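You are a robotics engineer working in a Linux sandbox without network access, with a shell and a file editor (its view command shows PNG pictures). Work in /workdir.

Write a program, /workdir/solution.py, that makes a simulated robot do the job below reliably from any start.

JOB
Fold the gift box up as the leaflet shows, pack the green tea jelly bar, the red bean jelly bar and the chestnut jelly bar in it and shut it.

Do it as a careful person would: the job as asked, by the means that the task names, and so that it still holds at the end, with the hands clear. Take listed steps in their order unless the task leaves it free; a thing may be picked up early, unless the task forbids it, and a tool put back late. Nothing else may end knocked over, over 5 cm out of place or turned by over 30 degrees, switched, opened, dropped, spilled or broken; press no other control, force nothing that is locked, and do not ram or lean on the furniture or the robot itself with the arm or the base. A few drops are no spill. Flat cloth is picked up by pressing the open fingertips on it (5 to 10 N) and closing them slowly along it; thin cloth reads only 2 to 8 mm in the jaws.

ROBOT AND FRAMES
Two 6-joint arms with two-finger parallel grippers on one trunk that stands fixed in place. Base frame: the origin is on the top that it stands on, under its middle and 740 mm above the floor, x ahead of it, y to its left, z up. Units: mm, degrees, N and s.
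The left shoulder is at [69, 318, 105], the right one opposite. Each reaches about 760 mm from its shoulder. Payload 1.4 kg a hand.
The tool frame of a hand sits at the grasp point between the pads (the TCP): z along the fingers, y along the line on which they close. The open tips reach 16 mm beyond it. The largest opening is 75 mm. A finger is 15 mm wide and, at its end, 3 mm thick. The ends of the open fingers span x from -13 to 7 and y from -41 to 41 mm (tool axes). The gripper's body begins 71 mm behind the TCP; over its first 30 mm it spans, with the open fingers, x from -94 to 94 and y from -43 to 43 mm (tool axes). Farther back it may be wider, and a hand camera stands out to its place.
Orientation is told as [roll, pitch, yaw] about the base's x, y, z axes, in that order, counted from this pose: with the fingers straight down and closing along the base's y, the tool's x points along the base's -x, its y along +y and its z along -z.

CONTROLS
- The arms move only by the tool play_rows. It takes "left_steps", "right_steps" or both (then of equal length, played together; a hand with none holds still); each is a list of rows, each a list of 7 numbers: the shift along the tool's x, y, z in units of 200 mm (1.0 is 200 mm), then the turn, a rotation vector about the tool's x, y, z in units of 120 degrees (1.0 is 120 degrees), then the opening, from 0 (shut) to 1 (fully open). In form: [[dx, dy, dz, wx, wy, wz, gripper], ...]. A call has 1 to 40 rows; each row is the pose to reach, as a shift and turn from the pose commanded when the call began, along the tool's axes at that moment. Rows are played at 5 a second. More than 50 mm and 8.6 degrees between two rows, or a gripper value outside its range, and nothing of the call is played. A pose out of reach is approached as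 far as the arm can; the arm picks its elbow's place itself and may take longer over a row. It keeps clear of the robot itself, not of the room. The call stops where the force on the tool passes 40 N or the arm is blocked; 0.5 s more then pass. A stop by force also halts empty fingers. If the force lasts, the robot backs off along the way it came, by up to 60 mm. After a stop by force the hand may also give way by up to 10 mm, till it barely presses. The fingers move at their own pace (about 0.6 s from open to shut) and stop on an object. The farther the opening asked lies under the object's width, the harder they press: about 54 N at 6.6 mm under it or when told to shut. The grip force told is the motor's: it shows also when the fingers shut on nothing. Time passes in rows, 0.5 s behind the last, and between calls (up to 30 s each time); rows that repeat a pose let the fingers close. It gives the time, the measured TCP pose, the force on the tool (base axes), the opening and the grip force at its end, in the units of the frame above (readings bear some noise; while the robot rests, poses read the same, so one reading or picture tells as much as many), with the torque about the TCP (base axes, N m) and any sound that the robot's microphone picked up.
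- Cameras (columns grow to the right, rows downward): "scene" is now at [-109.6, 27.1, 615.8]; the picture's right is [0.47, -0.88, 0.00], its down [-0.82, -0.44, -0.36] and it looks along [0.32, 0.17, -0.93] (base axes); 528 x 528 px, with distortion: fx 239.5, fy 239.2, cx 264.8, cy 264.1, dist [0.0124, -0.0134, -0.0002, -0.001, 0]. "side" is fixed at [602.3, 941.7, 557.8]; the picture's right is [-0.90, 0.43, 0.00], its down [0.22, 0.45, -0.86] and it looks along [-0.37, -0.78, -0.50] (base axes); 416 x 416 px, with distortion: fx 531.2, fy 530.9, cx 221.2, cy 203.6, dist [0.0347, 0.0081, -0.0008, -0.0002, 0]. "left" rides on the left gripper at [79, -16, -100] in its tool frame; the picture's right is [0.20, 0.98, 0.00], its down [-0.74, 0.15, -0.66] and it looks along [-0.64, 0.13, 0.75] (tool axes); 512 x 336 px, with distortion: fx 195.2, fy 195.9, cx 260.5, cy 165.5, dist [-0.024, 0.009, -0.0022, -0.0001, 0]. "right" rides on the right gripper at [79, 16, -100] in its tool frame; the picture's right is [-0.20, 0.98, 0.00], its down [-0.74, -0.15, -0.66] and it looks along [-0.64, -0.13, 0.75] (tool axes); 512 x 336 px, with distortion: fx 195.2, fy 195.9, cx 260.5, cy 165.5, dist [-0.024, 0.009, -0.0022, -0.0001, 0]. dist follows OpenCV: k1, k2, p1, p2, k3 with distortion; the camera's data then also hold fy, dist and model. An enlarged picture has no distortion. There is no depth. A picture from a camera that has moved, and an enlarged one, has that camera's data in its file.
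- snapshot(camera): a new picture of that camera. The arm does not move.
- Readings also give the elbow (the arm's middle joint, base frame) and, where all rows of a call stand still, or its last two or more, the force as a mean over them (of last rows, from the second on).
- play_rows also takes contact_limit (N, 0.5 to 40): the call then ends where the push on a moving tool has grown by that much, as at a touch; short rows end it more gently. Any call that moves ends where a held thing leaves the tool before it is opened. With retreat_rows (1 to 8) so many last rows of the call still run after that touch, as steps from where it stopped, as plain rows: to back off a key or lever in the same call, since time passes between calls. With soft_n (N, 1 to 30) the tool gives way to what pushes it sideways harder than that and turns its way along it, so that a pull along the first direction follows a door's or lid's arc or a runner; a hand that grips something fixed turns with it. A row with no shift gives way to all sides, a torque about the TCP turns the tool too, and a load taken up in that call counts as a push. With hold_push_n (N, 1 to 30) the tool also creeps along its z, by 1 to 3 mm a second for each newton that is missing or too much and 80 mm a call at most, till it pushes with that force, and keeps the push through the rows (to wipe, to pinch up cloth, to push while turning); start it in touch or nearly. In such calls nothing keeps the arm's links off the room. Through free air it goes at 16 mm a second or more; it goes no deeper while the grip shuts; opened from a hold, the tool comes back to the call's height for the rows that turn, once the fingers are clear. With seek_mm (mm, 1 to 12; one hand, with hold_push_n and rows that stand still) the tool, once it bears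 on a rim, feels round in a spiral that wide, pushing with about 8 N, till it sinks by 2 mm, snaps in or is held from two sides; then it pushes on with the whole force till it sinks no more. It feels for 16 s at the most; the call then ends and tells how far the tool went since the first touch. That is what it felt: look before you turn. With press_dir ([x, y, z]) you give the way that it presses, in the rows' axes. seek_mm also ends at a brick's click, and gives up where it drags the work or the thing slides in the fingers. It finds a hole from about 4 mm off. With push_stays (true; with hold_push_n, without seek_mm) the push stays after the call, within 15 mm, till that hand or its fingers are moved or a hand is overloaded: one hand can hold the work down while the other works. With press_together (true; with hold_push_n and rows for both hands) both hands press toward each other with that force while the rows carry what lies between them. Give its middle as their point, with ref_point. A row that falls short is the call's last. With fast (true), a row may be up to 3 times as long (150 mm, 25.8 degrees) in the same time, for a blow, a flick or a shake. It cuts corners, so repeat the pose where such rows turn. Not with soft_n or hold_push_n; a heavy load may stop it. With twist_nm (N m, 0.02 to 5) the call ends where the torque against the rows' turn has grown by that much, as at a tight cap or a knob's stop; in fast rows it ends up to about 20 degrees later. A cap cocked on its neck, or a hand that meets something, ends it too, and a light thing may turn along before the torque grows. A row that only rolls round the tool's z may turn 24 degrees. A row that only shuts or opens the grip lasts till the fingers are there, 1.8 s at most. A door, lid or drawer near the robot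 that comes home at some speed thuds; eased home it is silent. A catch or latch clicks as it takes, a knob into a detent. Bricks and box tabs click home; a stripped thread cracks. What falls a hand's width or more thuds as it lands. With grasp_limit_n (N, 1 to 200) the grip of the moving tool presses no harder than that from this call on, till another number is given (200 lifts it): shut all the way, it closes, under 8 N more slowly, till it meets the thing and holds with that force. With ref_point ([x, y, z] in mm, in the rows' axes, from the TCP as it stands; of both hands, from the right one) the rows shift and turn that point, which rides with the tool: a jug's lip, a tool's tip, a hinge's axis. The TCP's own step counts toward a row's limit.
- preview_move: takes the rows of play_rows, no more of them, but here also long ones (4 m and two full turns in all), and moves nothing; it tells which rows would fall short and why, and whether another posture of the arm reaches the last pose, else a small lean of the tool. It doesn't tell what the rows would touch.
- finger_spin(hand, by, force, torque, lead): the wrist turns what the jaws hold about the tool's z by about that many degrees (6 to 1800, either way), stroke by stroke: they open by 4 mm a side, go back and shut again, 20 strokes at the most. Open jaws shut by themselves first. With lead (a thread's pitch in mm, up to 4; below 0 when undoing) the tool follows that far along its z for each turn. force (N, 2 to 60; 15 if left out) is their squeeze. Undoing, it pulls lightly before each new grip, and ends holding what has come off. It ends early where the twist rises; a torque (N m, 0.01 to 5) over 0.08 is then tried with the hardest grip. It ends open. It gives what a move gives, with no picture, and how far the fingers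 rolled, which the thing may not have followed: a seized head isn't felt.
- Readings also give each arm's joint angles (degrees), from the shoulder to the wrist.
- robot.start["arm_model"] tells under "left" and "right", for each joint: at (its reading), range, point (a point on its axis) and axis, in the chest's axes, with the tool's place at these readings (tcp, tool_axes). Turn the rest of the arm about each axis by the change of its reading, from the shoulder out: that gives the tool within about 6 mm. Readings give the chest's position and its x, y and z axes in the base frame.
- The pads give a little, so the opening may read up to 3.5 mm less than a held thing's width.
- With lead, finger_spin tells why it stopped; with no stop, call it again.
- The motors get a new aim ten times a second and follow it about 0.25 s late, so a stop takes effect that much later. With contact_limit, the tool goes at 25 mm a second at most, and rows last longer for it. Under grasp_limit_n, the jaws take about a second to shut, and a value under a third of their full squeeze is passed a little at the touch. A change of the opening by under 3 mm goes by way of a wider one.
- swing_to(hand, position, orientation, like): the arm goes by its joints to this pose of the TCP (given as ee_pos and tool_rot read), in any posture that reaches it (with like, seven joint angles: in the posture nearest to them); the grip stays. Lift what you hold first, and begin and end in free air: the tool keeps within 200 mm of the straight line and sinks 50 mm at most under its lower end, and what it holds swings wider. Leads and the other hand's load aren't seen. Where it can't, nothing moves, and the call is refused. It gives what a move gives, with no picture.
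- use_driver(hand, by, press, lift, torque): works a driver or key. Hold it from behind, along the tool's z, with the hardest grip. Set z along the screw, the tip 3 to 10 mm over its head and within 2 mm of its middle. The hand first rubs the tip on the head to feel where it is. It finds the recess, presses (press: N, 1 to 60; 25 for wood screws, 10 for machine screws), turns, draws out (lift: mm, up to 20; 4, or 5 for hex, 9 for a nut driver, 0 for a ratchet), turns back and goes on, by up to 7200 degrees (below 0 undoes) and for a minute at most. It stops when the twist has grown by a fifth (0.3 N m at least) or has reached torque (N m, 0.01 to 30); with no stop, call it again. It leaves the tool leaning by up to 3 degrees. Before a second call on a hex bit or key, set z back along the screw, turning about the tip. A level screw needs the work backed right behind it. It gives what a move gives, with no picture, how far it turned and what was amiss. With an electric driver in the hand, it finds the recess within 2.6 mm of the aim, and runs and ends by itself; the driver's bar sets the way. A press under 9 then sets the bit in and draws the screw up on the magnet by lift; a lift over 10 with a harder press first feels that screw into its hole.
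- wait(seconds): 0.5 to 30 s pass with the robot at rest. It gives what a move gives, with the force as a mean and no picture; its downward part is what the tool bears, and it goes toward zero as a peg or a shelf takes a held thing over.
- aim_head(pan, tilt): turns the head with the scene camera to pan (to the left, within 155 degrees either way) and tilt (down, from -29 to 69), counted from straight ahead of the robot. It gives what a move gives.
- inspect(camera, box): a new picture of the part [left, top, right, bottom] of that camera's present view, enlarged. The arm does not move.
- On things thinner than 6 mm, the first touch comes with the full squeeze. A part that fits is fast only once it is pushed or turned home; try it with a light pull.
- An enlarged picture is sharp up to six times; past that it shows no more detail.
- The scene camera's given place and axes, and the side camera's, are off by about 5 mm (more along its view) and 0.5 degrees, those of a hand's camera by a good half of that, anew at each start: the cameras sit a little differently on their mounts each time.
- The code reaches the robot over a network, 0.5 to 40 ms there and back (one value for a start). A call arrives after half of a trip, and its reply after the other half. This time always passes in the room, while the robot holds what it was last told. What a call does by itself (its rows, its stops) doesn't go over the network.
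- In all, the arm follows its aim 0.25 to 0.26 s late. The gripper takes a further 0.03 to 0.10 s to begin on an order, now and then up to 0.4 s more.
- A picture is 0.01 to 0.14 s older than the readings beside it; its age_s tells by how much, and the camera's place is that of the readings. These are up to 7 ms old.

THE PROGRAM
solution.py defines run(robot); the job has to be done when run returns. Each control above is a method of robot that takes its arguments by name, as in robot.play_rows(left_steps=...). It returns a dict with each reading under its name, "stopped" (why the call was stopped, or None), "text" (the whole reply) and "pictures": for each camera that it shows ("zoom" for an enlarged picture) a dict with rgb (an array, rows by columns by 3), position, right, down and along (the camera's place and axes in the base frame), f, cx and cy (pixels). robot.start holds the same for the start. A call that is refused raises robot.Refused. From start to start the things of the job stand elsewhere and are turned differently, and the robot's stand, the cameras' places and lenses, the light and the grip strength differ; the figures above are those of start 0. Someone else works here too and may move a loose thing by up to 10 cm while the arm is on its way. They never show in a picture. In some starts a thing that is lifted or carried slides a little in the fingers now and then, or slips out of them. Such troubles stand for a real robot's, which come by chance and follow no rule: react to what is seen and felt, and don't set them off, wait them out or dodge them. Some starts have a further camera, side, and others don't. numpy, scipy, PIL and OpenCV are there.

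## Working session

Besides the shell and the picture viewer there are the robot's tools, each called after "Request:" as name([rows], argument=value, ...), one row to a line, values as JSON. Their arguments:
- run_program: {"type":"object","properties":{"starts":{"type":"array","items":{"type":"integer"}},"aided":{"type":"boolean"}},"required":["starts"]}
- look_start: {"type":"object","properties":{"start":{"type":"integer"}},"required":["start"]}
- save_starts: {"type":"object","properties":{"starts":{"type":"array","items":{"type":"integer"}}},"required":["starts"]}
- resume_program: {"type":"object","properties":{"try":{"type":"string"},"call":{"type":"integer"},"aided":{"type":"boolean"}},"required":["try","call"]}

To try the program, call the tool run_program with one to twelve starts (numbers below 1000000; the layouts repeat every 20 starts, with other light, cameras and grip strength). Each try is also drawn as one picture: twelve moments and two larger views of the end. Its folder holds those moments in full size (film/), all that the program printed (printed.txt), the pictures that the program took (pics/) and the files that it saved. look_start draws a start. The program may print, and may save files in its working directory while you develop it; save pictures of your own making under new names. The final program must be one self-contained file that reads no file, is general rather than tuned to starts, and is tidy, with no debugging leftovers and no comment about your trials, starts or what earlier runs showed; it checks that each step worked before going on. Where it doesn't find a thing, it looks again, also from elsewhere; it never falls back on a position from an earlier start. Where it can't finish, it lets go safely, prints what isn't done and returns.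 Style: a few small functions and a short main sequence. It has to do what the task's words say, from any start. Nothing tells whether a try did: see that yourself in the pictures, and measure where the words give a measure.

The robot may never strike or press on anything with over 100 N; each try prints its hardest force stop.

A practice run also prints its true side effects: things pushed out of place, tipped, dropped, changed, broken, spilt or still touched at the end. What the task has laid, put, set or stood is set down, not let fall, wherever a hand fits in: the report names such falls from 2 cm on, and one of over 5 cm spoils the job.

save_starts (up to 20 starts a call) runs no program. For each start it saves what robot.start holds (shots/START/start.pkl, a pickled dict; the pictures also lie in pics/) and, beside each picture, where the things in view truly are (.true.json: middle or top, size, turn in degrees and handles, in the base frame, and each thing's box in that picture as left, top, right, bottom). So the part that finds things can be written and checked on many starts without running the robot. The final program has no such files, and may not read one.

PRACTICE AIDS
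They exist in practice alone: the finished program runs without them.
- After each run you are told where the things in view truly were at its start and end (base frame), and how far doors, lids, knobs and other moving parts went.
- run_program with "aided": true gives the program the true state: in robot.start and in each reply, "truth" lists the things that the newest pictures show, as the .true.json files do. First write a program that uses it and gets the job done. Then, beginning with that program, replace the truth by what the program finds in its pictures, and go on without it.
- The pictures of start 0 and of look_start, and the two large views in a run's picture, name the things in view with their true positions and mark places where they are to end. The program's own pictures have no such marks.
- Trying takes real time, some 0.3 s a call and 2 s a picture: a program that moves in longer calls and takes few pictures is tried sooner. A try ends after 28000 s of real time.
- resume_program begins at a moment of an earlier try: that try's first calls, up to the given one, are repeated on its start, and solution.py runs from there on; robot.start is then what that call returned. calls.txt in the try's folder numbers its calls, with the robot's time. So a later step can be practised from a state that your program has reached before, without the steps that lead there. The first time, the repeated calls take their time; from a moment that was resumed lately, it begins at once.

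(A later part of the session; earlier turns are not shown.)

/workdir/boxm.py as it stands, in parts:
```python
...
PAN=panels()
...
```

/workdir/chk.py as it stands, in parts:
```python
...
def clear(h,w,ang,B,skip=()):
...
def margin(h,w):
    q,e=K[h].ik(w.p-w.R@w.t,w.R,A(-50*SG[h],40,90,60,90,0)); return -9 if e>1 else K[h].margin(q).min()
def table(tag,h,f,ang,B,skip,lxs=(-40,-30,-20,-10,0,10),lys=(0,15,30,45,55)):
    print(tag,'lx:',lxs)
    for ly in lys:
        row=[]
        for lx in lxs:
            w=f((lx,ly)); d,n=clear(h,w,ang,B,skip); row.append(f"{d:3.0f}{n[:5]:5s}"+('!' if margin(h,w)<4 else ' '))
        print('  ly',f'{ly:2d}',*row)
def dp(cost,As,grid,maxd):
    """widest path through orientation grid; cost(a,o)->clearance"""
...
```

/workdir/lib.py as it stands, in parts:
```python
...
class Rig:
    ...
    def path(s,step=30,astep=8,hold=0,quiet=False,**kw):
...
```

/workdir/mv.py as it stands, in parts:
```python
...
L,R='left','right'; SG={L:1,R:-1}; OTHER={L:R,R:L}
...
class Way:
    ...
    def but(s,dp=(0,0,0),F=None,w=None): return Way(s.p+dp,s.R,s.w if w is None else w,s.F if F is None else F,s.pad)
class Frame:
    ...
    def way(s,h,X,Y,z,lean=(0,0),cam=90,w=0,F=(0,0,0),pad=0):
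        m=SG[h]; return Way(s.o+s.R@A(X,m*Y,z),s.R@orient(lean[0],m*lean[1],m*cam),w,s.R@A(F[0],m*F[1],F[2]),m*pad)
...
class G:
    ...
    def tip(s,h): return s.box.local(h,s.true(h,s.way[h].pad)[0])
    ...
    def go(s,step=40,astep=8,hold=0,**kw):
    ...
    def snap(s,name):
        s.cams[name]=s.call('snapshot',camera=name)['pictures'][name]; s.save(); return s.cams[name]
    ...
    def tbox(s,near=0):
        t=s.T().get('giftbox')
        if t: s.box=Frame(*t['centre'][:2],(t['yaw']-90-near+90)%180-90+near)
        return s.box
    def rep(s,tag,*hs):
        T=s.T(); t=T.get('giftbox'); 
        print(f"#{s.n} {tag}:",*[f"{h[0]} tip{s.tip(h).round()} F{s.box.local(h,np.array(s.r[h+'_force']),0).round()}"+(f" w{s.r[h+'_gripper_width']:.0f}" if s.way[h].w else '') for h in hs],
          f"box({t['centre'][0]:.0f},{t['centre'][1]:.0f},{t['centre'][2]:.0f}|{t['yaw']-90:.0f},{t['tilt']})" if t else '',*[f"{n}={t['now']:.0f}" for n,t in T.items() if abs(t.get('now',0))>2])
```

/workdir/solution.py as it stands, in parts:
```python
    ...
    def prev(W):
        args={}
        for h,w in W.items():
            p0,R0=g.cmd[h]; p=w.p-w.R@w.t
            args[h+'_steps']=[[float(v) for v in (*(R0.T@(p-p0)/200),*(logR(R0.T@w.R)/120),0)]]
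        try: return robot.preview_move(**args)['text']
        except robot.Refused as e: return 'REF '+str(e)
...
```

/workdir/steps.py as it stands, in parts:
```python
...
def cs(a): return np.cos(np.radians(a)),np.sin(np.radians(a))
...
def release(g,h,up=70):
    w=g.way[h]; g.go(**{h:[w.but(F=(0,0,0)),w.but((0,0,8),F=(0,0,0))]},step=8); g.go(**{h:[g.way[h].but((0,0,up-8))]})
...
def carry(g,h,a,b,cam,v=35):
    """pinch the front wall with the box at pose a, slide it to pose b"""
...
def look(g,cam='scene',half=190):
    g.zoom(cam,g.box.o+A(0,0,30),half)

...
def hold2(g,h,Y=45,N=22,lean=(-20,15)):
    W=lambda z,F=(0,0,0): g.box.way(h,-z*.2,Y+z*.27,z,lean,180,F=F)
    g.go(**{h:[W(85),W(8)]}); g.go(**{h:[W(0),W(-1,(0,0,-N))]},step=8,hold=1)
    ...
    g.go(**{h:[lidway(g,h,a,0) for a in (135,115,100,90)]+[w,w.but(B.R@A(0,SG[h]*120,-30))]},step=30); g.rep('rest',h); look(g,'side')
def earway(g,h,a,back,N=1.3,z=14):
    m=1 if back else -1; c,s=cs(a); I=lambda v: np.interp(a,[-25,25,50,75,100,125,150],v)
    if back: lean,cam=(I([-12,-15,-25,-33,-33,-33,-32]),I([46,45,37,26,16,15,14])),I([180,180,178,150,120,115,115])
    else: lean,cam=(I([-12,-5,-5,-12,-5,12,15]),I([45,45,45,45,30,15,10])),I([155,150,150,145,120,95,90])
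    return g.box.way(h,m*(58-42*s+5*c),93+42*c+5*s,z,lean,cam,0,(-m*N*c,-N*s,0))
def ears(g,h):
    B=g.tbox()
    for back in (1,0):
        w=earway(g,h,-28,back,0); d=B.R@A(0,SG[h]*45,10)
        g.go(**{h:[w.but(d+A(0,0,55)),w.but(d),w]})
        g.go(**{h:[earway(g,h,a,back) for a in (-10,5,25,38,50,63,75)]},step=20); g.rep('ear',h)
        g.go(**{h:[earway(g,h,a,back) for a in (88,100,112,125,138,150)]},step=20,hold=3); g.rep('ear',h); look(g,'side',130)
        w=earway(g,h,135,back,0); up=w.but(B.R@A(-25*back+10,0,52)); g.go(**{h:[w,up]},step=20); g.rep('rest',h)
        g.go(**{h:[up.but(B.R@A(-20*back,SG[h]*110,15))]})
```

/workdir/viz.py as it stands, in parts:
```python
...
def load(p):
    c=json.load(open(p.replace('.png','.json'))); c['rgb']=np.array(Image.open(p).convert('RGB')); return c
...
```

```bash
cd /workdir; cat > t6.py <<'E'
from chk import *
import re, collections
out=pickle.load(open('runs/035_start0/prev.pkl','rb'))
print(collections.Counter(re.sub(r'[\d.]+','#',t)[:170] for _,t in out).most_common(9))
def geo(h,w):
    q,e=K[h].ik(w.p-w.R@w.t,w.R,A(-30*SG[h],20,110,50,60,0)); J=K[h].fk(q,True)[3]; p=w.p-w.R@w.t
    return dict(cam=p+w.R@A(88,-16*SG[h],-112),j=J,q=q,body=p+w.R@A(-44,0,-86),mot=p+w.R@A(-44,0,-140),j5=p+w.R@A(-44,0,-185),p=p)
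def seg(P,a,b): t=np.clip((P-a)@(b-a)/((b-a)@(b-a)),0,1); return np.linalg.norm(P-a-t*(b-a))
rows=[]
for W,t in out[:260]:
    G_=geo(R,W[R]); c=G_['cam']; J=G_['j']
    rows.append((round(seg(c,A(60,-300,0),A(60,-300,90))),round(seg(c,J[1],J[2])),round(seg(G_['j5'],J[1],J[2])),round(c[2]),round(G_['q'][2]),'body' in t or 'itself' in t,t[:0]))
print(J[:3])
rows.sort()
print([r[:5] for r in rows if r[5]]); print([r[:5] for r in rows if not r[5]][:40])
rows=[]
for W,t in out[260:]:
    a,b=geo(L,W[L]),geo(R,W[R]); n=np.linalg.norm
    P=lambda g:[g['body'],g['mot'],g['j5'],g['j'][3],g['j'][4]]
    d=min((n(x-y),i,j) for i,x in enumerate(P(a)) for j,y in enumerate(P(b)))
    rows.append((round(d[0]),d[1],d[2],round(n(a['cam']-b['cam'])),'other' in t))
rows.sort(); print([r[:4] for r in rows if r[4]][-25:]); print([r[:4] for r in rows if not r[4]][:25])
E
python3 t6.py
```

```text
[('every row is in reach', 441), ("right hand would fall short: row # (row #: the arm would meet the robot's body; short by # mm and # degrees; no clear posture reaches the last pose from here; it does wit", 51), ('left hand would fall short: row # (row #: the arm would meet the other arm; short by # mm and # degrees; another posture of the arm reaches the last pose)\nright hand woul', 37), ('left hand would fall short: row # (row #: the arm would meet the other arm; short by # mm and # degrees; another posture of the arm reaches the last pose)', 17), ("right hand would fall short: row # (row #: the arm would meet the robot's body; short by # mm and # degrees; no clear posture reaches the last pose from here)", 5), ("right hand would fall short: row # (row #: the arm would meet the robot's body; short by # mm and # degrees; another posture of the arm reaches the last pose)", 5), ('right hand would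 fall short: row # (row #: the arm would meet the other arm; short by # mm and # degrees; another posture of the arm reaches the last pose)', 4)]
[[  60.  -300.1   64. ]
 [  80.  -300.9  104.9]
 [  43.  -299.4  366.3]]
[(6, 65, 88, 42, 167), (7, 26, 126, 91, 153), (31, 29, 128, 92, 154), (33, 52, 100, 81, 159), (36, 92, 76, 16, 171), (37, 24, 144, 118, 146), (38, 25, 150, 104, 152), (40, 13, 154, 126, 146), (40, 102, 65, 19, 166), (42, 11, 144, 129, 149), (42, 20, 155, 124, 147), (44, 10, 154, 132, 146), (45, 37, 142, 101, 155), (47, 79, 101, 34, 168), (48, 38, 149, 104, 153), (49, 45, 128, 79, 158), (50, 57, 104, 57, 165), (52, 28, 174, 129, 145), (52, 65, 120, 49, 160), (54, 58, 118, 82, 159), (55, 68, 99, 72, 163), (58, 30, 177, 144, 143), (58, 53, 138, 108, 156), (59, 71, 78, 73, 167), (60, 37, 172, 109, 146), (61, 39, 174, 122, 141), (61, 60, 119, 72, 160), (62, 41, 173, 126, 146), (62, 46, 166, 102, 150), (64, 45, 174, 109, 148), (65, 41, 179, 114, 145), (66, 38, 171, 149, 143), (67, 55, 88, 111, 162), (67, 64, 106, 116, 162), (68, 52, 163, 97, 151), (69, 38, 185, 149, 140), (69, 92, 107, 29, 169), (70, 57, 175, 77, 146), (71, 53, 166, 98, 144), (72, 51, 172, 106, 149), (72, 52, 184, 100, 145), (74, 53, 182, 125, 144), (74, 57, 84, 87, 161), (74, 73, 117, 57, 164), (76, 52, 153, 147, 150), (76, 59, 184, 90, 145), (78, 57, 186, 110, 144), (78, 59, 176, 106, 140), (80, 57, 188, 135, 138), (80, 57, 195, 115, 142), (81, 59, 186, 109, 146), (81, 65, 170, 86, 149), (83, 53, 189, 154, 137), (83, 76, 138, 113, 155), (84, 92, 123, 39, 165), (87, 81, 125, 79, 161), (88, 75, 175, 75, 149), (89, 88, 128, 60, 157), (99, 101, 119, 55, 169), (105, 94, 162, 64, 156), (105, 105, 90, 80, 166)]
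[(73, 87, 95, 45, 167), (80, 57, 173, 134, 146), (80, 63, 171, 112, 151), (81, 74, 165, 67, 154), (81, 88, 116, 46, 165), (85, 84, 112, 61, 159), (87, 68, 182, 109, 140), (87, 103, 107, 27, 167), (88, 66, 193, 131, 143), (88, 67, 164, 153, 147), (90, 71, 171, 124, 143), (91, 72, 181, 90, 149), (93, 73, 155, 152, 148), (93, 75, 170, 104, 151), (93, 78, 167, 127, 150), (94, 81, 160, 125, 151), (95, 77, 174, 87, 147), (95, 83, 168, 75, 151), (95, 92, 117, 56, 162), (95, 102, 80, 50, 168), (96, 73, 180, 133, 145), (96, 74, 125, 147, 158), (97, 62, 199, 169, 135), (97, 64, 145, 165, 151), (97, 73, 202, 136, 139), (97, 74, 172, 154, 145), (97, 74, 191, 120, 145), (97, 77, 177, 157, 142), (97, 81, 163, 115, 145), (97, 84, 166, 139, 149), (98, 78, 184, 104, 146), (98, 84, 167, 124, 146), (99, 75, 197, 125, 144), (99, 79, 190, 98, 147), (100, 97, 171, 50, 148), (100, 98, 104, 70, 168), (101, 72, 204, 173, 135), (101, 85, 179, 122, 142), (102, 83, 179, 125, 147), (104, 90, 183, 80, 149)]
[(76, 4, 4, 302), (78, 0, 0, 346), (79, 4, 3, 283), (79, 4, 4, 277), (79, 4, 4, 347), (81, 4, 4, 380), (82, 4, 4, 130), (83, 4, 4, 358), (84, 4, 0, 335), (84, 4, 4, 316), (85, 1, 4, 338), (85, 4, 0, 357), (85, 4, 4, 232), (86, 0, 0, 224), (87, 0, 4, 354), (89, 0, 0, 313), (90, 1, 4, 279), (91, 0, 4, 328), (91, 3, 4, 259), (91, 4, 4, 327), (94, 2, 4, 221), (94, 4, 4, 383), (102, 4, 4, 273), (102, 4, 4, 277), (102, 4, 4, 355)]
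[(30, 4, 4, 104), (71, 0, 0, 137), (80, 0, 0, 253), (80, 4, 4, 213), (81, 0, 0, 323), (84, 0, 0, 203), (86, 4, 4, 343), (87, 4, 4, 165), (90, 0, 0, 177), (90, 4, 0, 286), (92, 4, 0, 269), (94, 0, 0, 261), (95, 0, 4, 282), (96, 4, 1, 257), (98, 0, 0, 327), (98, 4, 4, 333), (100, 0, 0, 215), (101, 0, 0, 328), (102, 0, 0, 274), (104, 0, 4, 373), (104, 1, 4, 338), (104, 2, 0, 261), (105, 4, 4, 301), (106, 4, 2, 287), (107, 0, 0, 288)]
```

```bash
cd /workdir
cat >> chk.py <<'E'
def selfm(h,w):
    c=w.p+w.R@(A(88,-16*SG[h],-112)-w.t); q,e=K[h].ik(w.p-w.R@w.t,w.R,A(-30*SG[h],20,110,50,60,0))
    return -9 if e>1 else min((np.linalg.norm(c[:2]-(60,300*SG[h]))-92)*.7,2*K[h].margin(q).min(),2*(170-q[2]))
E
cat > t4.py <<'E'
from chk import *
from steps import cs
import sys
B=Frame(272,0,0); h=R; m=int(sys.argv[1])
me='bearL' if m>0 else 'fearL'; ot='fearL' if m>0 else 'bearL'; oa=int(sys.argv[2])
sg=1 if m<0 else -1
boxm.PAN[me]=(*boxm.PAN[me][:3],[(sg*u,v) for u,v in [(58,93),(58,118),(104,118),(106,93)]])
def cost(a,o):
    c,s=cs(a); w=B.way(h,m*(58-(42*s-5*c)),93+42*c+5*s,14,o[:2],o[2])
    d=min(selfm(h,w),18)
    for wall in (88,78):
        if d>2: d=min(d,clear(h,w,{'front':wall,'back':wall,me:max(a,0),ot:oa,'wingL':3},B,('base','outerL','topL','innerL'))[0])
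    return d
dp(cost,[-25,0,25,45,65,85,105,125,145],([-35,-25,-15,-5,5,15],[5,15,25,35,45,55],[75,100,125,150,175,200]),A(20,20,25))
E
(python3 t4.py 1 -8 > tmp/o1 & python3 t4.py -1 -8 > tmp/o2; wait; python3 t4.py 1 82 > tmp/o3 & python3 t4.py -1 82 > tmp/o4; wait); tail -n 9 tmp/o[1-4]
```

```text
==> tmp/o1 <==
-25 [  5.  45. 175.] 17.7 best here [ -5.  45. 150.] 18.0
0 [  5.  45. 175.] 17.7 best here [ -5.  35. 175.] 18.0
25 [ -5.  45. 175.] 16.5 best here [-15.  35. 200.] 18.0
45 [ -5.  45. 175.] 16.4 best here [-15.  35. 200.] 18.0
65 [-15.  45. 175.] 13.4 best here [-25.  35. 200.] 16.7
85 [-35.  35. 150.] 11.1 best here [-25.  25.  75.] 16.6
105 [-35.  15. 125.] 11.6 best here [-25.  25.  75.] 16.1
125 [-35.  15. 125.] 14.0 best here [-35.   5. 125.] 15.0
145 [-35.  15. 125.] 14.2 best here [-35.  15. 125.] 14.2

==> tmp/o2 <==
-25 [-15.  35. 200.] 16.6 best here [-15.  35.  75.] 16.7
0 [-15.  35. 200.] 17.8 best here [-15.  35. 200.] 17.8
25 [-15.  35. 175.] 17.3 best here [ -5.  35. 175.] 18.0
45 [-15.  35. 175.] 15.7 best here [ -5.  45. 175.] 16.5
65 [-15.  45. 150.] 14.1 best here [ -5.  45. 125.] 14.8
85 [-15.  45. 125.] 11.9 best here [ -5.  55. 175.] 12.5
105 [-15.  45. 125.] 8.7 best here [ -5.  55. 200.] 9.8
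125 [  5.  45. 100.] 9.2 best here [  5.  45. 100.] 9.2
145 [15. 25. 75.] 6.5 best here [15.  5. 75.] 9.3

==> tmp/o3 <==
-25 [ -5.  55. 175.] 18.0 best here [ -5.  45. 150.] 18.0
0 [ -5.  35. 175.] 18.0 best here [ -5.  35. 175.] 18.0
25 [-15.  35. 175.] 17.3 best here [-15.  35. 200.] 18.0
45 [-35.  35. 150.] 12.4 best here [-15.  35. 200.] 18.0
65 [-35.  25. 125.] 10.6 best here [-25.  35. 200.] 16.7
85 [-15.  35. 100.] 7.6 best here [-15.  55. 200.] 13.0
105 [-5. 15. 75.] 6.5 best here [ -5.  55. 200.] 7.2
125 [-25.   5. 100.] 14.4 best here [-35.   5. 125.] 14.7
145 [-25.   5. 100.] 11.9 best here [-35.  15. 125.] 14.2

==> tmp/o4 <==
-25 [-15.  35. 200.] 16.6 best here [-15.  35.  75.] 16.7
0 [-15.  35. 200.] 17.8 best here [-15.  35. 200.] 17.8
25 [-15.  35. 175.] 17.3 best here [ -5.  35. 175.] 18.0
45 [-15.  35. 175.] 15.7 best here [ -5.  45. 175.] 16.5
65 [-15.  45. 150.] 14.1 best here [ -5.  45. 125.] 14.8
85 [-15.  45. 150.] 10.9 best here [-15.  55. 150.] 11.4
105 [-15.  45. 125.] 8.7 best here [-15.  45. 125.] 8.7
125 [  5.  35. 100.] 7.6 best here [  5.  45. 100.] 8.0
145 [15. 15. 75.] 7.6 best here [15.  5. 75.] 9.3
```

```bash
cd /workdir; python3 - <<'E'
s=open('steps.py').read()
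i=s.index('def earway'); s=s[:i]+'''def earway(g,h,a,back,N=1.3,z=14):
    m=1 if back else -1; c,s=cs(a); I=lambda *v: np.interp(a,[-25,40,95],v)
    lean,cam=((-6,I(48,52,57)),182) if back else ((I(-15,-10,-8),I(35,45,54)),I(200,185,180))
    return g.box.way(h,m*(58-42*s+5*c),93+42*c+5*s,z,lean,cam,0,(-m*N*c,-N*s,0))
def bothway(g,h,Y,w,z=16,F=0): return g.box.way(h,0,Y,z,(-5,np.interp(Y,[60,130],[22,35])),90,w,(0,-F,0))
def ears(g,h):
    B=g.tbox(); out=lambda w,Y,z,X=0: w.but(B.R@A(X,SG[h]*Y,z),F=(0,0,0))
    w=earway(g,h,-28,1,0); g.go(**{h:[out(w,60,70),out(w,60,10),w]})
    g.go(**{h:[earway(g,h,a,1) for a in (-10,10,30,50,70,85,98)]},step=20); g.rep('ear',h)
    w=earway(g,h,-28,0,0); e=out(g.way[h],65,10)
    g.go(**{h:[e,out(w,40,10),w]})
    g.go(**{h:[earway(g,h,a,0) for a in (-10,10,30,50,70,85,98)]},step=20); g.rep('ear',h)
    g.go(**{h:[out(g.way[h],70,25),bothway(g,h,150,72,70)]}); g.rep('rest',h); look(g,half=150)
    g.go(**{h:[bothway(g,h,135,72),bothway(g,h,128,50),bothway(g,h,110,36,F=2),bothway(g,h,88,34,F=2.5)]},step=15); g.rep('both',h)
    g.go(**{h:[bothway(g,h,72,46,F=2),bothway(g,h,62,62,F=1)]},step=10,hold=4); g.rep('both',h); look(g,'side',130)
    g.go(**{h:[bothway(g,h,62,50),bothway(g,h,62,40,70),bothway(g,h,170,0,90)]},step=25); g.rep('rest',h)
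'''
open('steps.py','w').write(s)
E
cat > t4.py <<'E'
from chk import *
from steps import *
class g: box=Frame(272,0,0)
for back in (1,0):
  for a in (-28,0,30,60,98):
    w=earway(g,R,a,back); print(back,a,[clear(R,w,{'front':wl,'back':wl,'bearL':0 if back else 48},g.box,('base','outerL','topL','innerL','bearL' if back else 'fearL')) for wl in (88,78)],round(selfm(R,w)))
for Y,ww,z in ((150,72,70),(135,72,16),(110,36,16),(72,46,16),(62,62,16),(62,40,70),(170,0,90)):
    w=bothway(g,R,Y,ww,z); print(Y,[clear(R,w,{'front':wl,'back':wl},g.box,('base','outerL','topL','innerL','bearL','fearL')) for wl in (88,78)],round(selfm(R,w)))
E
python3 t4.py | sed 's/np.float64//g; s/\(\.[0-9]\)[0-9]*/\1/g'
cat > solution.py <<'E'
import sys; sys.path.insert(0,'/workdir')
from steps import *
def run(robot):
    g=G(robot,at=('034',73)); g.snap('scene'); B=g.tbox(); release(g,L,85); look(g); g.rep('s')
    a=(*B.o[:2],B.yaw+180); carry(g,L,a,(272,0,180),-90,-35); look(g); g.tbox()
    hold2(g,L,150,24,(-15,30))
    ears(g,R); release(g,L); look(g); g.tbox(); g.go(left=[g.way[L].but((0,60,0))]); hold2(g,R,160,24,(-15,30)); ears(g,L); release(g,R); g.rep('end'); look(g); look(g,'side')
E
```

```text
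1 -28 [((36.1), 'wingL'), ((35.4), 'wingL')] 83
1 0 [((15.9), 'table'), ((15.9), 'table')] 70
1 30 [((15.5), 'table'), ((15.5), 'table')] 57
1 60 [((14.9), 'table'), ((14.9), 'table')] 50
1 98 [((14.2), 'table'), ((14.2), 'table')] 53
0 -28 [((17.9), 'table'), ((17.9), 'table')] 16
0 0 [((17.7), 'table'), ((17.7), 'table')] 22
0 30 [((17.0), 'table'), ((17.0), 'table')] 21
0 60 [((15.8), 'table'), ((15.8), 'table')] 29
0 98 [((-0.1), 'bearL'), ((0.8), 'bearL')] 37
150 [((12.1), 'wingL'), ((35.1), 'wingL')] 67
135 [((5.6), 'wingL'), ((8.7), 'table')] 57
110 [((10.6), 'table'), ((10.6), 'table')] 65
72 [((10.9), 'table'), ((10.9), 'table')] 82
62 [((3.5), 'front'), ((10.4), 'table')] 86
62 [((21.1), 'wingL'), ((43.2), 'wingL')] 84
170 [((55.4), 'wingL'), ((77.9), 'wingL')] 66
```

```bash
cd /workdir; python3 - <<'E'
s=open('steps.py').read()
i=s.index("    w=earway(g,h,-28,1,0)"); j=s.index("    g.go(**{h:[out(g.way[h],70,25)")
s=s[:i]+'''    w=earway(g,h,-28,0,0); g.go(**{h:[out(w,10,80),w]})
    g.go(**{h:[earway(g,h,a,0) for a in (-10,10,30,50,70,85,95)]},step=20); g.rep('ear',h)
    w=earway(g,h,-28,1,0); e=out(g.way[h],75,15)
    g.go(**{h:[e,out(w,45,10),w]})
    g.go(**{h:[earway(g,h,a,1) for a in (-10,10,30,50,70,85,98)]},step=20); g.rep('ear',h)
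'''+s[j:]
s=s.replace("I(-15,-10,-8)","I(-15,-12,-14)").replace("(-5,np.interp(Y,[60,130],[22,35]))","(np.interp(Y,[60,130],[-2,-10]),np.interp(Y,[60,130],[22,35]))")
open('steps.py','w').write(s)
E
```

```text
(no output)
```

Request:
resume_program(try="034_start0", call=73, aided=true)

```text
start 0: the program ran to its end; ended at 177 s after 43 calls; force stops 1, the hardest at 40 N; side effects: none; picture: runs/036_start0/film.png
truly, at the start (base frame, mm): gift box middle [205.0, 98.0, 1.0], turned 85.0 degrees; green tea jelly bar middle [217.0, 413.0, 13.0], turned 3.0 degrees; gift box inside top [201.0, 98.0, 2.0], turned 85.0 degrees; red bean jelly bar middle [217.0, 485.0, 13.0], turned -4.0 degrees; chestnut jelly bar middle [217.0, 557.0, 13.0], turned 2.0 degrees; sweets tray middle [217.0, 485.0, 6.0], turned 0.0 degrees; gift box left front ear middle [275.0, -26.0, 1.0], turned to -0.0 degrees (shut 90.0, open 0.0); gift box left inner wall middle [190.0, -80.0, 1.0], turned to 0.0 degrees (shut 90.0, open 0.0); gift box left wall top middle [192.0, -52.0, 1.0], turned to 0.0 degrees (shut 90.0, open 0.0); gift box left outer wall middle [195.0, -24.0, 1.0], turned to -0.0 degrees (shut 90.0, open 0.0); gift box right inner wall middle [221.0, 275.0, 1.0], turned to 0.0 degrees (shut 90.0, open 0.0); gift box right wall top middle [218.0, 248.0, 1.0], turned to 0.0 degrees (shut 90.0, open 0.0); gift box left back ear middle [115.0, -13.0, 1.0], turned to 0.0 degrees (shut 90.0, open 0.0); gift box front wall middle [287.0, 91.0, 1.0], turned to 0.0 degrees (shut 90.0, open 0.0); gift box right outer wall middle [216.0, 219.0, 1.0], turned to 0.0 degrees (shut 90.0, open 0.0); gift box right back ear middle [135.0, 222.0,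 1.0], turned to 0.0 degrees (shut 90.0, open 0.0)
truly, at the end (base frame, mm): gift box middle [811.0, -159.0, -658.0], turned -54.0 degrees; green tea jelly bar middle [217.0, 413.0, 13.0], turned 3.0 degrees; red bean jelly bar middle [217.0, 485.0, 13.0], turned -4.0 degrees; chestnut jelly bar middle [217.0, 557.0, 13.0], turned 2.0 degrees; sweets tray middle [217.0, 485.0, 6.0], turned 0.0 degrees
truly, parts that move: gift box left front ear turns from 90 (shut) to 0 (open) degrees: -0 at the start, -8.7 to -0 on the way, -8.6 at the end; gift box left inner wall turns from 90 (shut) to 0 (open) degrees: 0 at the start, 0 to 1.8 on the way, 1.1 at the end; gift box left wall top turns from 90 (shut) to 0 (open) degrees: 0 at the start, -1.5 to 0 on the way, -0.4 at the end; gift box left outer wall turns from 90 (shut) to 0 (open) degrees: -0 at the start, -0.9 to 0.3 on the way, 0.3 at the end; gift box right inner wall turns from 90 (shut) to 0 (open) degrees: 0 at the start, 0 to 1.1 on the way, 1 at the end; gift box right wall top turns from 90 (shut) to 0 (open) degrees: 0 at the start, -1.2 to 0 on the way, -0.2 at the end; gift box left back ear turns from 90 (shut) to 0 (open) degrees: 0 at the start, -20.6 to 0.2 on the way, -6.1 at the end; gift box front wall turns from 90 (shut) to 0 (open) degrees: 0 at the start, 0 to 90.1 on the way, 66.1 at the end
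#77 s: box(242,0,1|-182,0) Rfrontear=-8 Lbackear=-6 Rbackear=-6
#79 pinch: l tip[-60.  33.  26.] F[-1.  0.  1.] box(240,0,1|-181,0) front=90 Rfrontear=-8 Lbackear=-6 back=82 Rbackear=-6 Lfrontear=-8
#80 turned: l tip[-33.  33.  26.] F[-0.  0.  0.] box(267,0,1|-180,0) front=90 Rfrontear=-8 Lbackear=-6 back=82 Rbackear=-6
#87 ear: r tip[-16.  94.  16.] F[-0. -0.  1.] box(267,0,1|-180,0) Lfrontear=100 Rfrontear=-8 Rbackear=-6 Lbackear=-6 front=86
#89 ear: r tip[18. 91. 15.] F[1. 0. 1.] box(267,0,1|-180,0) Lbackear=102 Lfrontear=48 Rfrontear=-8 Rbackear=-6
#90 rest: r tip[ -0. 150.  70.] F[ 0.  0. -0.] w72 box(267,0,1|-180,0) Rfrontear=-8 Rbackear=-6 Lfrontear=48 Lbackear=49
#92 both: r tip[ 3. 78. 21.] F[-1.  1.  0.] w34 box(267,0,1|-180,0) Lbackear=120 Lfrontear=121 Rfrontear=-8 Rbackear=-6 back=79
#93 both: r tip[ 1. 58. 18.] F[-0.  2. -0.] w62 box(267,0,1|-180,0) Lbackear=149 Lfrontear=145 Rfrontear=-8 Rbackear=-6 back=76 front=74
#96 rest: r tip[  1. 169.  91.] F[ 2. -2.  1.] box(267,0,1|-180,0) Rfrontear=-8 Rbackear=-6 Lfrontear=77 Lbackear=79
!! [] stopped in row 6 (left hand): the force on the tool passed its limit at 40 N (the readings are from after the stop); the commanded pose is now the measured one
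#104 ear: l tip[-15.  95.  15.] F[-0.  1.  0.] box(332,-39,1|-186,0) Rfrontear=-6 Lfrontear=77 Lbackear=79 front=66 Rbackear=-6
#106 ear: l tip[18. 93. 14.] F[1. 1. 0.] box(332,-39,1|-186,0) Rfrontear=-9 Lfrontear=77 Lbackear=79 Rbackear=-6 front=66
#107 rest: l tip[ -0. 151.  69.] F[0. 0. 0.] w72 box(331,-38,1|-186,0) Lfrontear=77 Rfrontear=-9 Lbackear=79 front=66
#109 both: l tip[ 4. 75. 20.] F[ 0.  0. -1.] w34 box(331,-38,1|-186,0) Rfrontear=-9 Lfrontear=77 Lbackear=79 front=66 Rbackear=-6
#110 both: l tip[ 3. 58. 16.] F[ 0. -0.  0.] w62 box(331,-38,1|-186,0) Rfrontear=-9 Lfrontear=77 front=66 Lbackear=79 Rbackear=-6
#112 rest: l tip[  3. 170.  89.] F[ 1. -2.  0.] box(331,-38,1|-186,0) Lfrontear=77 Lbackear=79 Rfrontear=-9 front=66
!! ['heard: thud, thud'] None
#114 end: box(811,-159,-658|-144,139)
```

```bash
cd /workdir
tail -24 runs/036_start0/calls.txt | head -12; python3 viz.py last 4 400
```

```text
93 143.1 s play_rows
94 143.1 s snapshot
95 143.1 s inspect
96 145.4 s play_rows
97 147.3 s play_rows
98 148.2 s play_rows
99 148.2 s inspect
100 149.2 s play_rows
101 152.9 s play_rows
102 155.5 s play_rows
103 157.4 s play_rows
104 159.5 s play_rows
runs/036_start0 11
```

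View /workdir/tmp/a.png

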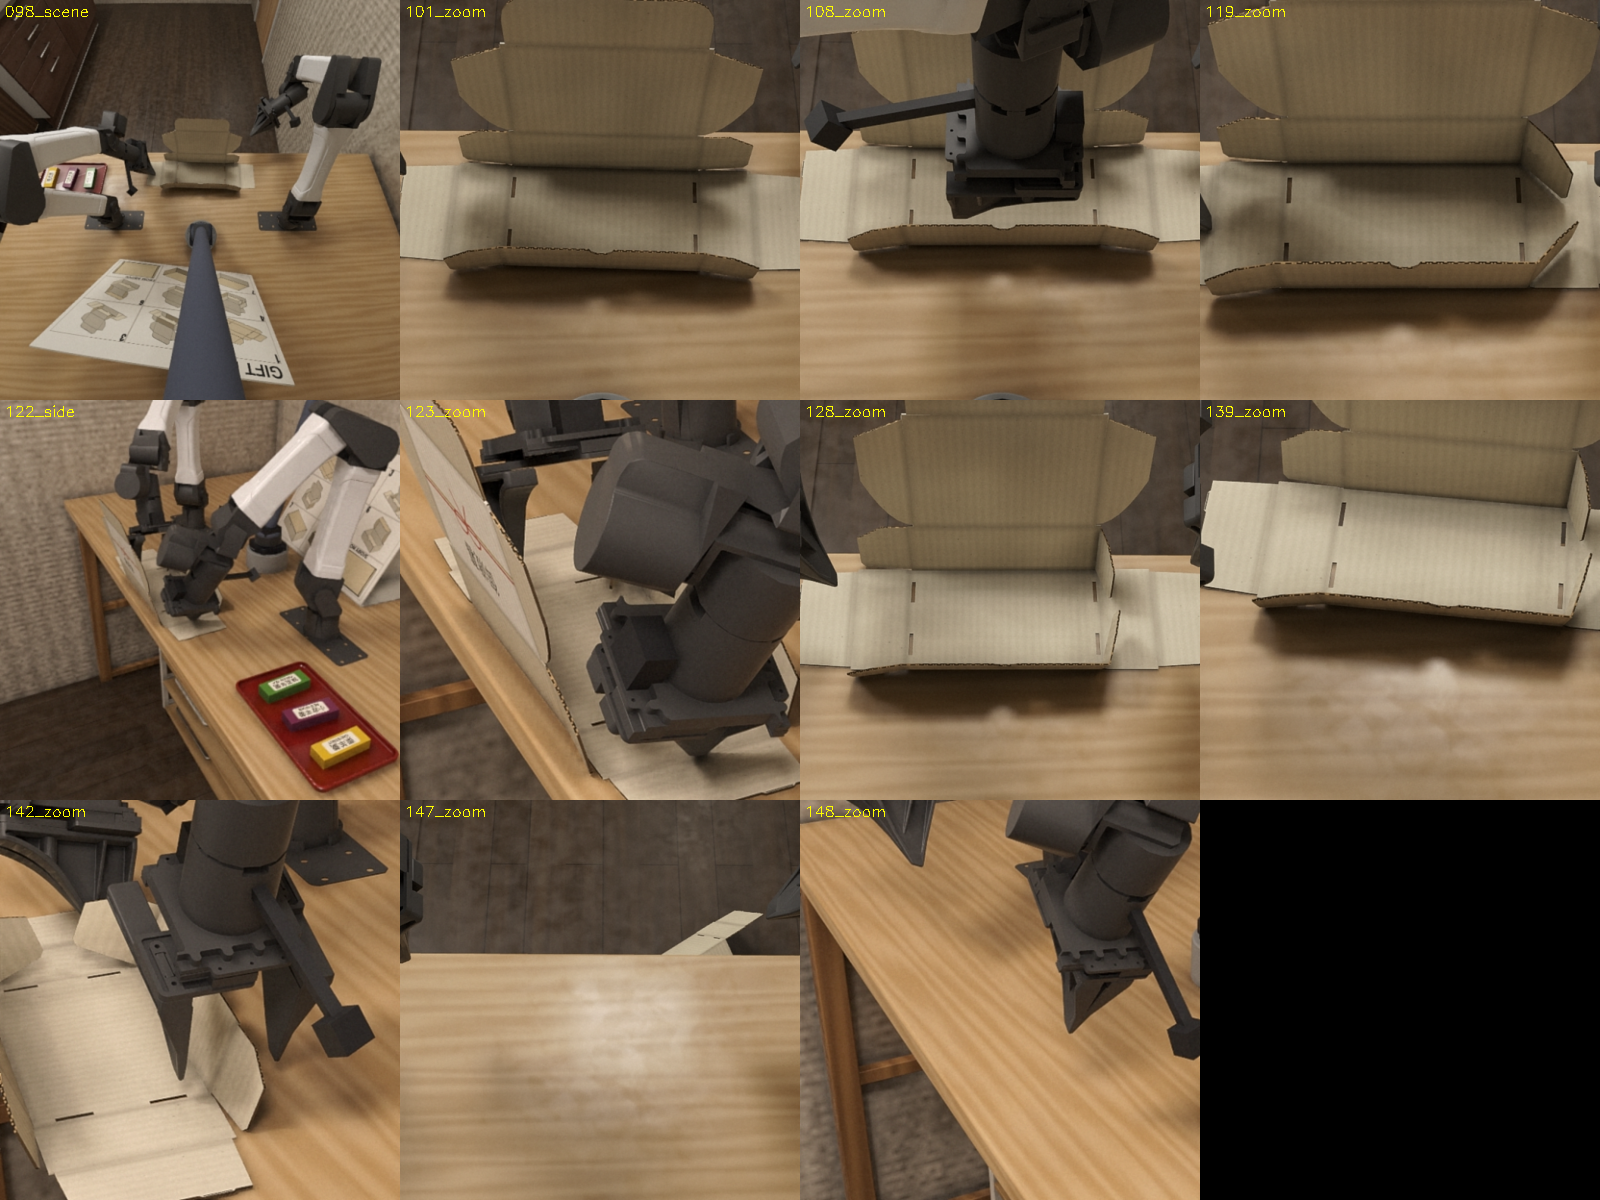

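```bash
cd /workdir; python3 - <<'E'
s=open('steps.py').read()
s=s.replace("g.go(**{h:[out(w,10,80),w]})","g.go(**{h:[out(w,0,80,-38),out(w,0,0,-38),w]})")
s+='''
def sidelift(g,h):
    B=g.box; W=lambda Y,z,F=(0,0,0),ly=8: B.way(h,0,Y+3,z,(0,ly),180,0,(0,*F[1:]))
    g.go(**{h:[W(210,70),W(210,4)]}); g.go(**{h:[W(210,-5,(0,0,-4))]},step=5,hold=1); g.rep('table',h)
    z=g.tip(h)[2]; g.go(**{h:[W(202,z,(0,-2,-3)),W(198,z,(0,-4.5,-2))]},step=8,hold=1); g.rep('edge',h)
    _,Y0,z0=g.tip(h)-A(0,3+106.5,0)
    def edge(a,N=4.5): c,s=cs(a); return W(Y0+106*c,z0+106*s,(0,-N*c-1.2*s,-N*s+1.2*c),8-a*.3)
    g.go(**{h:[edge(a) for a in (4,10,17,24)]},step=8); g.rep('lift',h)
    g.go(**{h:[edge(a) for a in (30,35)]},step=8,hold=2); g.rep('lift',h)
    g.go(**{h:[edge(26,1.5),W(Y0+122,z0+35),W(Y0+122,z0+3,ly=25)]},step=15); g.rep('set',h)
    return Y0,z0
def raiseway(g,h,a):
    c,s=cs(a); I=lambda *v: np.interp(a,[5,20,45,70,90],v); r=I(104,104,103,96,88); N=1.3
    return g.box.way(h,I(0,0,0,-5,-10),98+r*c-I(0,0,2,4,6),max(2,r*s-I(9,10,9,4,0)),(I(0,0,-5,-20,-24),I(28,32,36,36,35)),180,0,(0,-N*max(s,.8),N*c*.6),-1)
def rollway(g,h,f):
    c,s=cs(f); I=lambda *v: np.interp(f,[20,45,90,120,150,180],v)
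    return g.box.way(h,-10,93-35*s+I(5,4,1,-1,-2,-3),52+35*c+I(1,2,3,1,0,0),(-24,I(35,32,22,12,5,0)),180,I(30,45,42,36,22,6),(0,I(-2.8,-2.2,0,0,0,0),I(-1,-2.2,-3,-1.5,0,0)),-1)
def side(g,h):
    sidelift(g,h)
    g.go(**{h:[raiseway(g,h,a) for a in (5,12,20,32,45,58)]},step=15); g.rep('raise',h); look(g,'side',130)
    g.go(**{h:[raiseway(g,h,a) for a in (70,80,90)]},step=15,hold=1); g.rep('raise',h); look(g,'scene',150)
    g.go(**{h:[rollway(g,h,f) for f in (20,45,68,90)]},step=12,hold=1); g.rep('roll90',h); look(g,'side',130); look(g,'scene',150)
    g.go(**{h:[rollway(g,h,f) for f in (105,120,135,150)]},step=10,hold=1); g.rep('roll150',h); look(g,'side',130)
    g.go(**{h:[rollway(g,h,f) for f in (165,180)]+[rollway(g,h,180).but(w=0)]},step=8,hold=3); g.rep('pinch',h); look(g,'side',130)
    w=g.box.way(h,-10,93,17,(-24,0),180,30); g.go(**{h:[w]},step=10); g.go(**{h:[w.but(g.box.R@A(-25,0,70))]}); g.rep('rest',h); look(g,'side',130); look(g,'scene',150)
'''
open('steps.py','w').write(s)
E
cat > t4.py <<'E'
from chk import *
from steps import *
class g: box=Frame(270,0,0)
sk=('base','outerL','topL','innerL','bearL','fearL')
for w in [raiseway(g,L,a) for a in (5,20,45,58,70,90)]+[rollway(g,L,a) for a in (20,45,90,120,180)]:
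    print(w.p,[clear(L,w,{'front':wl,'back':wl},g.box,sk) for wl in (90,78)],round(selfm(L,w)))
E
python3 t4.py | sed 's/np.float64//g; s/\(\.[0-9]\)[0-9]*/\1/g'
cat > solution.py <<'E'
import sys; sys.path.insert(0,'/workdir')
from steps import *
def run(robot):
    g=G(robot,at=('036',102)); g.snap('scene'); B=g.tbox(); look(g); g.rep('s',R)
    ears(g,L); release(g,R,85); look(g); g.tbox(); hold2(g,R); g.rep('hold',R); side(g,L)
E
```

```text
[270.  201.6   2. ] [((7.1), 'table'), ((7.1), 'table')] 27
[270.  195.7  25.6] [((28.3), 'innerR'), ((28.3), 'innerR')] 26
[270.  168.8  63.8] [((51.1), 'wingR'), ((58.8), 'wingR')] 27
[267.4 147.6  77.9] [((36.1), 'wingR'), ((51.4), 'wingR')] 29
[265.  126.8  86.2] [((30.6), 'wingR'), ((55.6), 'wingR')] 36
[260.  92.  88.] [((27.4), 'wingR'), ((52.1), 'wingR')] 57
[260.   86.   85.9] [((26.9), 'wingR'), ((49.8), 'wingR')] 54
[260.   72.3  78.7] [((20.7), 'wingR'), ((44.4), 'wingR')] 55
[260.  59.  55.] [((8.8), 'wingR'), ((33.8), 'outerR')] 64
[260.   61.7  35.5] [((10.4), 'wingR'), ((22.8), 'outerR')] 73
[260.  90.  17.] [((12.9), 'lid'), ((19.9), 'outerR')] 83
```

Request:
resume_program(try="036_start0", call=102, aided=true)

```text
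start 0: the program ran to its end; ended at 208 s after 39 calls; force stops 0; side effects: gift is still touched; picture: runs/037_start0/film.png
truly, at the start (base frame, mm): gift box middle [205.0, 98.0, 1.0], turned 85.0 degrees; green tea jelly bar middle [217.0, 413.0, 13.0], turned 3.0 degrees; gift box inside top [201.0, 98.0, 2.0], turned 85.0 degrees; red bean jelly bar middle [217.0, 485.0, 13.0], turned -4.0 degrees; chestnut jelly bar middle [217.0, 557.0, 13.0], turned 2.0 degrees; sweets tray middle [217.0, 485.0, 6.0], turned 0.0 degrees; gift box left front ear middle [275.0, -26.0, 1.0], turned to -0.0 degrees (shut 90.0, open 0.0); gift box left inner wall middle [190.0, -80.0, 1.0], turned to 0.0 degrees (shut 90.0, open 0.0); gift box left wall top middle [192.0, -52.0, 1.0], turned to 0.0 degrees (shut 90.0, open 0.0); gift box left outer wall middle [195.0, -24.0, 1.0], turned to -0.0 degrees (shut 90.0, open 0.0); gift box right inner wall middle [221.0, 275.0, 1.0], turned to 0.0 degrees (shut 90.0, open 0.0); gift box right wall top middle [218.0, 248.0, 1.0], turned to 0.0 degrees (shut 90.0, open 0.0); gift box left back ear middle [115.0, -13.0, 1.0], turned to 0.0 degrees (shut 90.0, open 0.0); gift box front wall middle [287.0, 91.0, 1.0], turned to 0.0 degrees (shut 90.0, open 0.0); gift box right outer wall middle [216.0, 219.0, 1.0], turned to 0.0 degrees (shut 90.0, open 0.0); gift box right back ear middle [135.0, 222.0, 1.0], turned to 0.0 degrees (shut 90.0, open 0.0)
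truly, at the end (base frame, mm): gift box middle [268.0, 0.0, 1.0], turned -90.0 degrees; green tea jelly bar middle [217.0, 413.0, 13.0], turned 3.0 degrees; gift box inside top [272.0, 0.0, 2.0], turned -90.0 degrees; red bean jelly bar middle [217.0, 485.0, 13.0], turned -4.0 degrees; chestnut jelly bar middle [217.0, 557.0, 13.0], turned 2.0 degrees; gift box right front ear middle [226.0, -99.0, 32.0], turned to 76.7 degrees (shut 90.0, open 0.0); gift box right back ear middle [306.0, -98.0, 30.0], turned to 79.0 degrees (shut 90.0, open 0.0); gift box left front ear middle [226.0, 98.0, 32.0], turned to 77.3 degrees (shut 90.0, open 0.0); gift box right outer wall middle [269.0, -122.0, 1.0], turned to 0.1 degrees (shut 90.0, open 0.0); gift box front wall middle [203.0, 0.0, 25.0], turned to 68.9 degrees (shut 90.0, open 0.0); gift box back wall middle [329.0, 0.0, 27.0], turned to 79.0 degrees (shut 90.0, open 0.0); gift box right wall top middle [269.0, -151.0, 1.0], turned to -0.7 degrees (shut 90.0, open 0.0); gift box left outer wall middle [268.0, 122.0, 1.0], turned to 0.3 degrees (shut 90.0, open 0.0); gift box left back ear middle [311.0, 110.0, 28.0], turned to 46.9 degrees (shut 90.0, open 0.0); gift box left lid wing middle [345.0, 107.0, 108.0], turned to 0.1 degrees (shut 90.0, open 0.0); gift box left wall top middle [268.0, 150.0, 2.0], turned to 12.4 degrees (shut 90.0, open 0.0)
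truly, parts that move: gift box left front ear turns from 90 (shut) to 0 (open) degrees: -0 at the start, -8 to 147 on the way, 77.3 at the end; gift box left inner wall turns from 90 (shut) to 0 (open) degrees: 0 at the start, 0 to 26.6 on the way, 9.1 at the end; gift box left wall top turns from 90 (shut) to 0 (open) degrees: 0 at the start, -1.5 to 34.7 on the way, 12.4 at the end; gift box left outer wall turns from 90 (shut) to 0 (open) degrees: -0 at the start, -0.9 to 10.1 on the way, 0.3 at the end; gift box right inner wall turns from 90 (shut) to 0 (open) degrees: 0 at the start, 0 to 2.4 on the way, 0.7 at the end; gift box right wall top turns from 90 (shut) to 0 (open) degrees: 0 at the start, -1.3 to 1.2 on the way, -0.7 at the end; gift box left back ear turns from 90 (shut) to 0 (open) degrees: 0 at the start, -6.1 to 96.2 on the way, 46.9 at the end; gift box front wall turns from 90 (shut) to 0 (open) degrees: 0 at the start, 0 to 90.1 on the way, 68.9 at the end
1.  1.] box(268,-2,1|-180,0) Rfrontear=96 Lfrontear=77 Lbackear=79 Rbackear=-6 front=88
#108 ear: l tip[17. 92. 16.] F[-0.  1.  0.] box(268,-2,1|-180,0) Rbackear=96 Rfrontear=46 Lfrontear=77 Lbackear=79
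#109 rest: l tip[ -2. 150.  70.] F[ 1.  0. -0.] w72 box(268,-2,1|-180,0) Lfrontear=77 Lbackear=79 Rfrontear=46 Rbackear=47
#111 both: l tip[ 0. 75. 22.] F[-1.  0.  0.] w34 box(268,-2,1|-180,0) Rfrontear=122 Rbackear=47 Lfrontear=77 Lbackear=79
#112 both: l tip[ 1. 56. 19.] F[ 1.  1. -0.] w62 box(268,-2,1|-180,0) Rfrontear=147 Rbackear=47 Lfrontear=77 Lbackear=79 back=80 front=76
#115 rest: l tip[ -0. 169.  91.] F[ 1. -1.  1.] box(268,-2,1|-180,0) Lbackear=79 Lfrontear=77 Rbackear=47 Rfrontear=77
#120 hold: r tip[-5. 50. -5.] F[-0.  1. 22.] box(268,0,1|-180,0) Lfrontear=77 Lbackear=79 front=67 back=80 Rbackear=47 Rfrontear=77
#122 table: l tip[ -3. 214.  -5.] F[0. 0. 6.] box(268,0,1|-180,0) Lfrontear=77 Lbackear=79 front=67 back=80 Rbackear=47 Rfrontear=77
#123 edge: l tip[ -2. 203.  -4.] F[-1.  6.  4.] box(269,0,1|-180,0) Lfrontear=77 Lbackear=79 front=67 back=80 Rbackear=47 Rfrontear=77
#124 lift: l tip[ -1. 184.  37.] F[-1.  4. -1.] box(269,0,1|-180,0) Rinner=26 Lfrontear=77 Rwalltop=27 Lbackear=79 front=67 back=80 Rbackear=47 Rfrontear=77
#125 lift: l tip[ -0. 168.  55.] F[-1.  2.  1.] box(269,0,1|-180,0) Rinner=27 Lfrontear=77 Lbackear=79 Rwalltop=35 front=67 back=80 Router=10 Rbackear=47 Rfrontear=77
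#126 set: l tip[ -3. 218.  -1.] F[ 0. -0.  1.] box(268,0,1|-180,0) Rinner=10 Lfrontear=77 Lbackear=79 Rwalltop=13 front=67 back=80 Rbackear=47
#127 raise: l tip[ -4. 143.  81.] F[1. 0. 1.] box(268,0,1|-180,0) Lfrontear=77 Lbackear=79 front=68 back=79 Rinner=9 Rfrontear=77 Rwalltop=12 Rbackear=47
#129 raise: l tip[-12.  88.  92.] F[0. 0. 0.] box(268,0,1|-180,0) Lfrontear=77 Lbackear=79 front=68 Rfrontear=77 back=79 Rbackear=47 Rwalltop=12
#131 roll90: l tip[-20.  69.  42.] F[-1.  0.  0.] w42 box(268,0,1|-180,0) Rfrontear=77 Lfrontear=77 Lbackear=79 Rbackear=47 front=68 Rwalltop=12 back=79 Rinner=9
#134 roll150: l tip[-12.  73.  22.] F[ 0. -0.  0.] w22 box(268,0,1|-180,0) Rfrontear=89 Lfrontear=77 Rbackear=47 Lbackear=79 Rwalltop=12 front=69 back=79 Rinner=9
#136 pinch: l tip[-13.  92.  17.] F[0. 3. 0.] box(268,0,1|-180,0) Rfrontear=90 Lfrontear=77 Rbackear=47 Lbackear=79 Rwalltop=12 front=69 back=79 Rinner=9
#139 rest: l tip[-37.  93.  86.] F[ 0.  1. -1.] w30 box(268,0,1|-180,0) Lfrontear=77 Lbackear=79 Rfrontear=77 front=69 back=79 Rbackear=47 Rwalltop=12
```

```bash
cd /workdir; head -3 runs/037_start0/printed.txt | cut -c1-200; python3 viz.py last 4 400 ":8"
```

```text
#104 s: r tip[ -4. 164.  -7.] F[ 0.  1. 22.] box(267,-2,1|-180,0) Lfrontear=77 Lbackear=79 Rfrontear=-8 Rbackear=-6
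#106 ear: l tip[-19.  93.  16.] F[-1.  1.  1.] box(268,-2,1|-180,0) Rfrontear=96 Lfrontear=77 Lbackear=79 Rbackear=-6 front=88
#108 ear: l tip[17. 92. 16.] F[-0.  1.  0.] box(268,-2,1|-180,0) Rbackear=96 Rfrontear=46 Lfrontear=77 Lbackear=79
runs/037_start0 8
```

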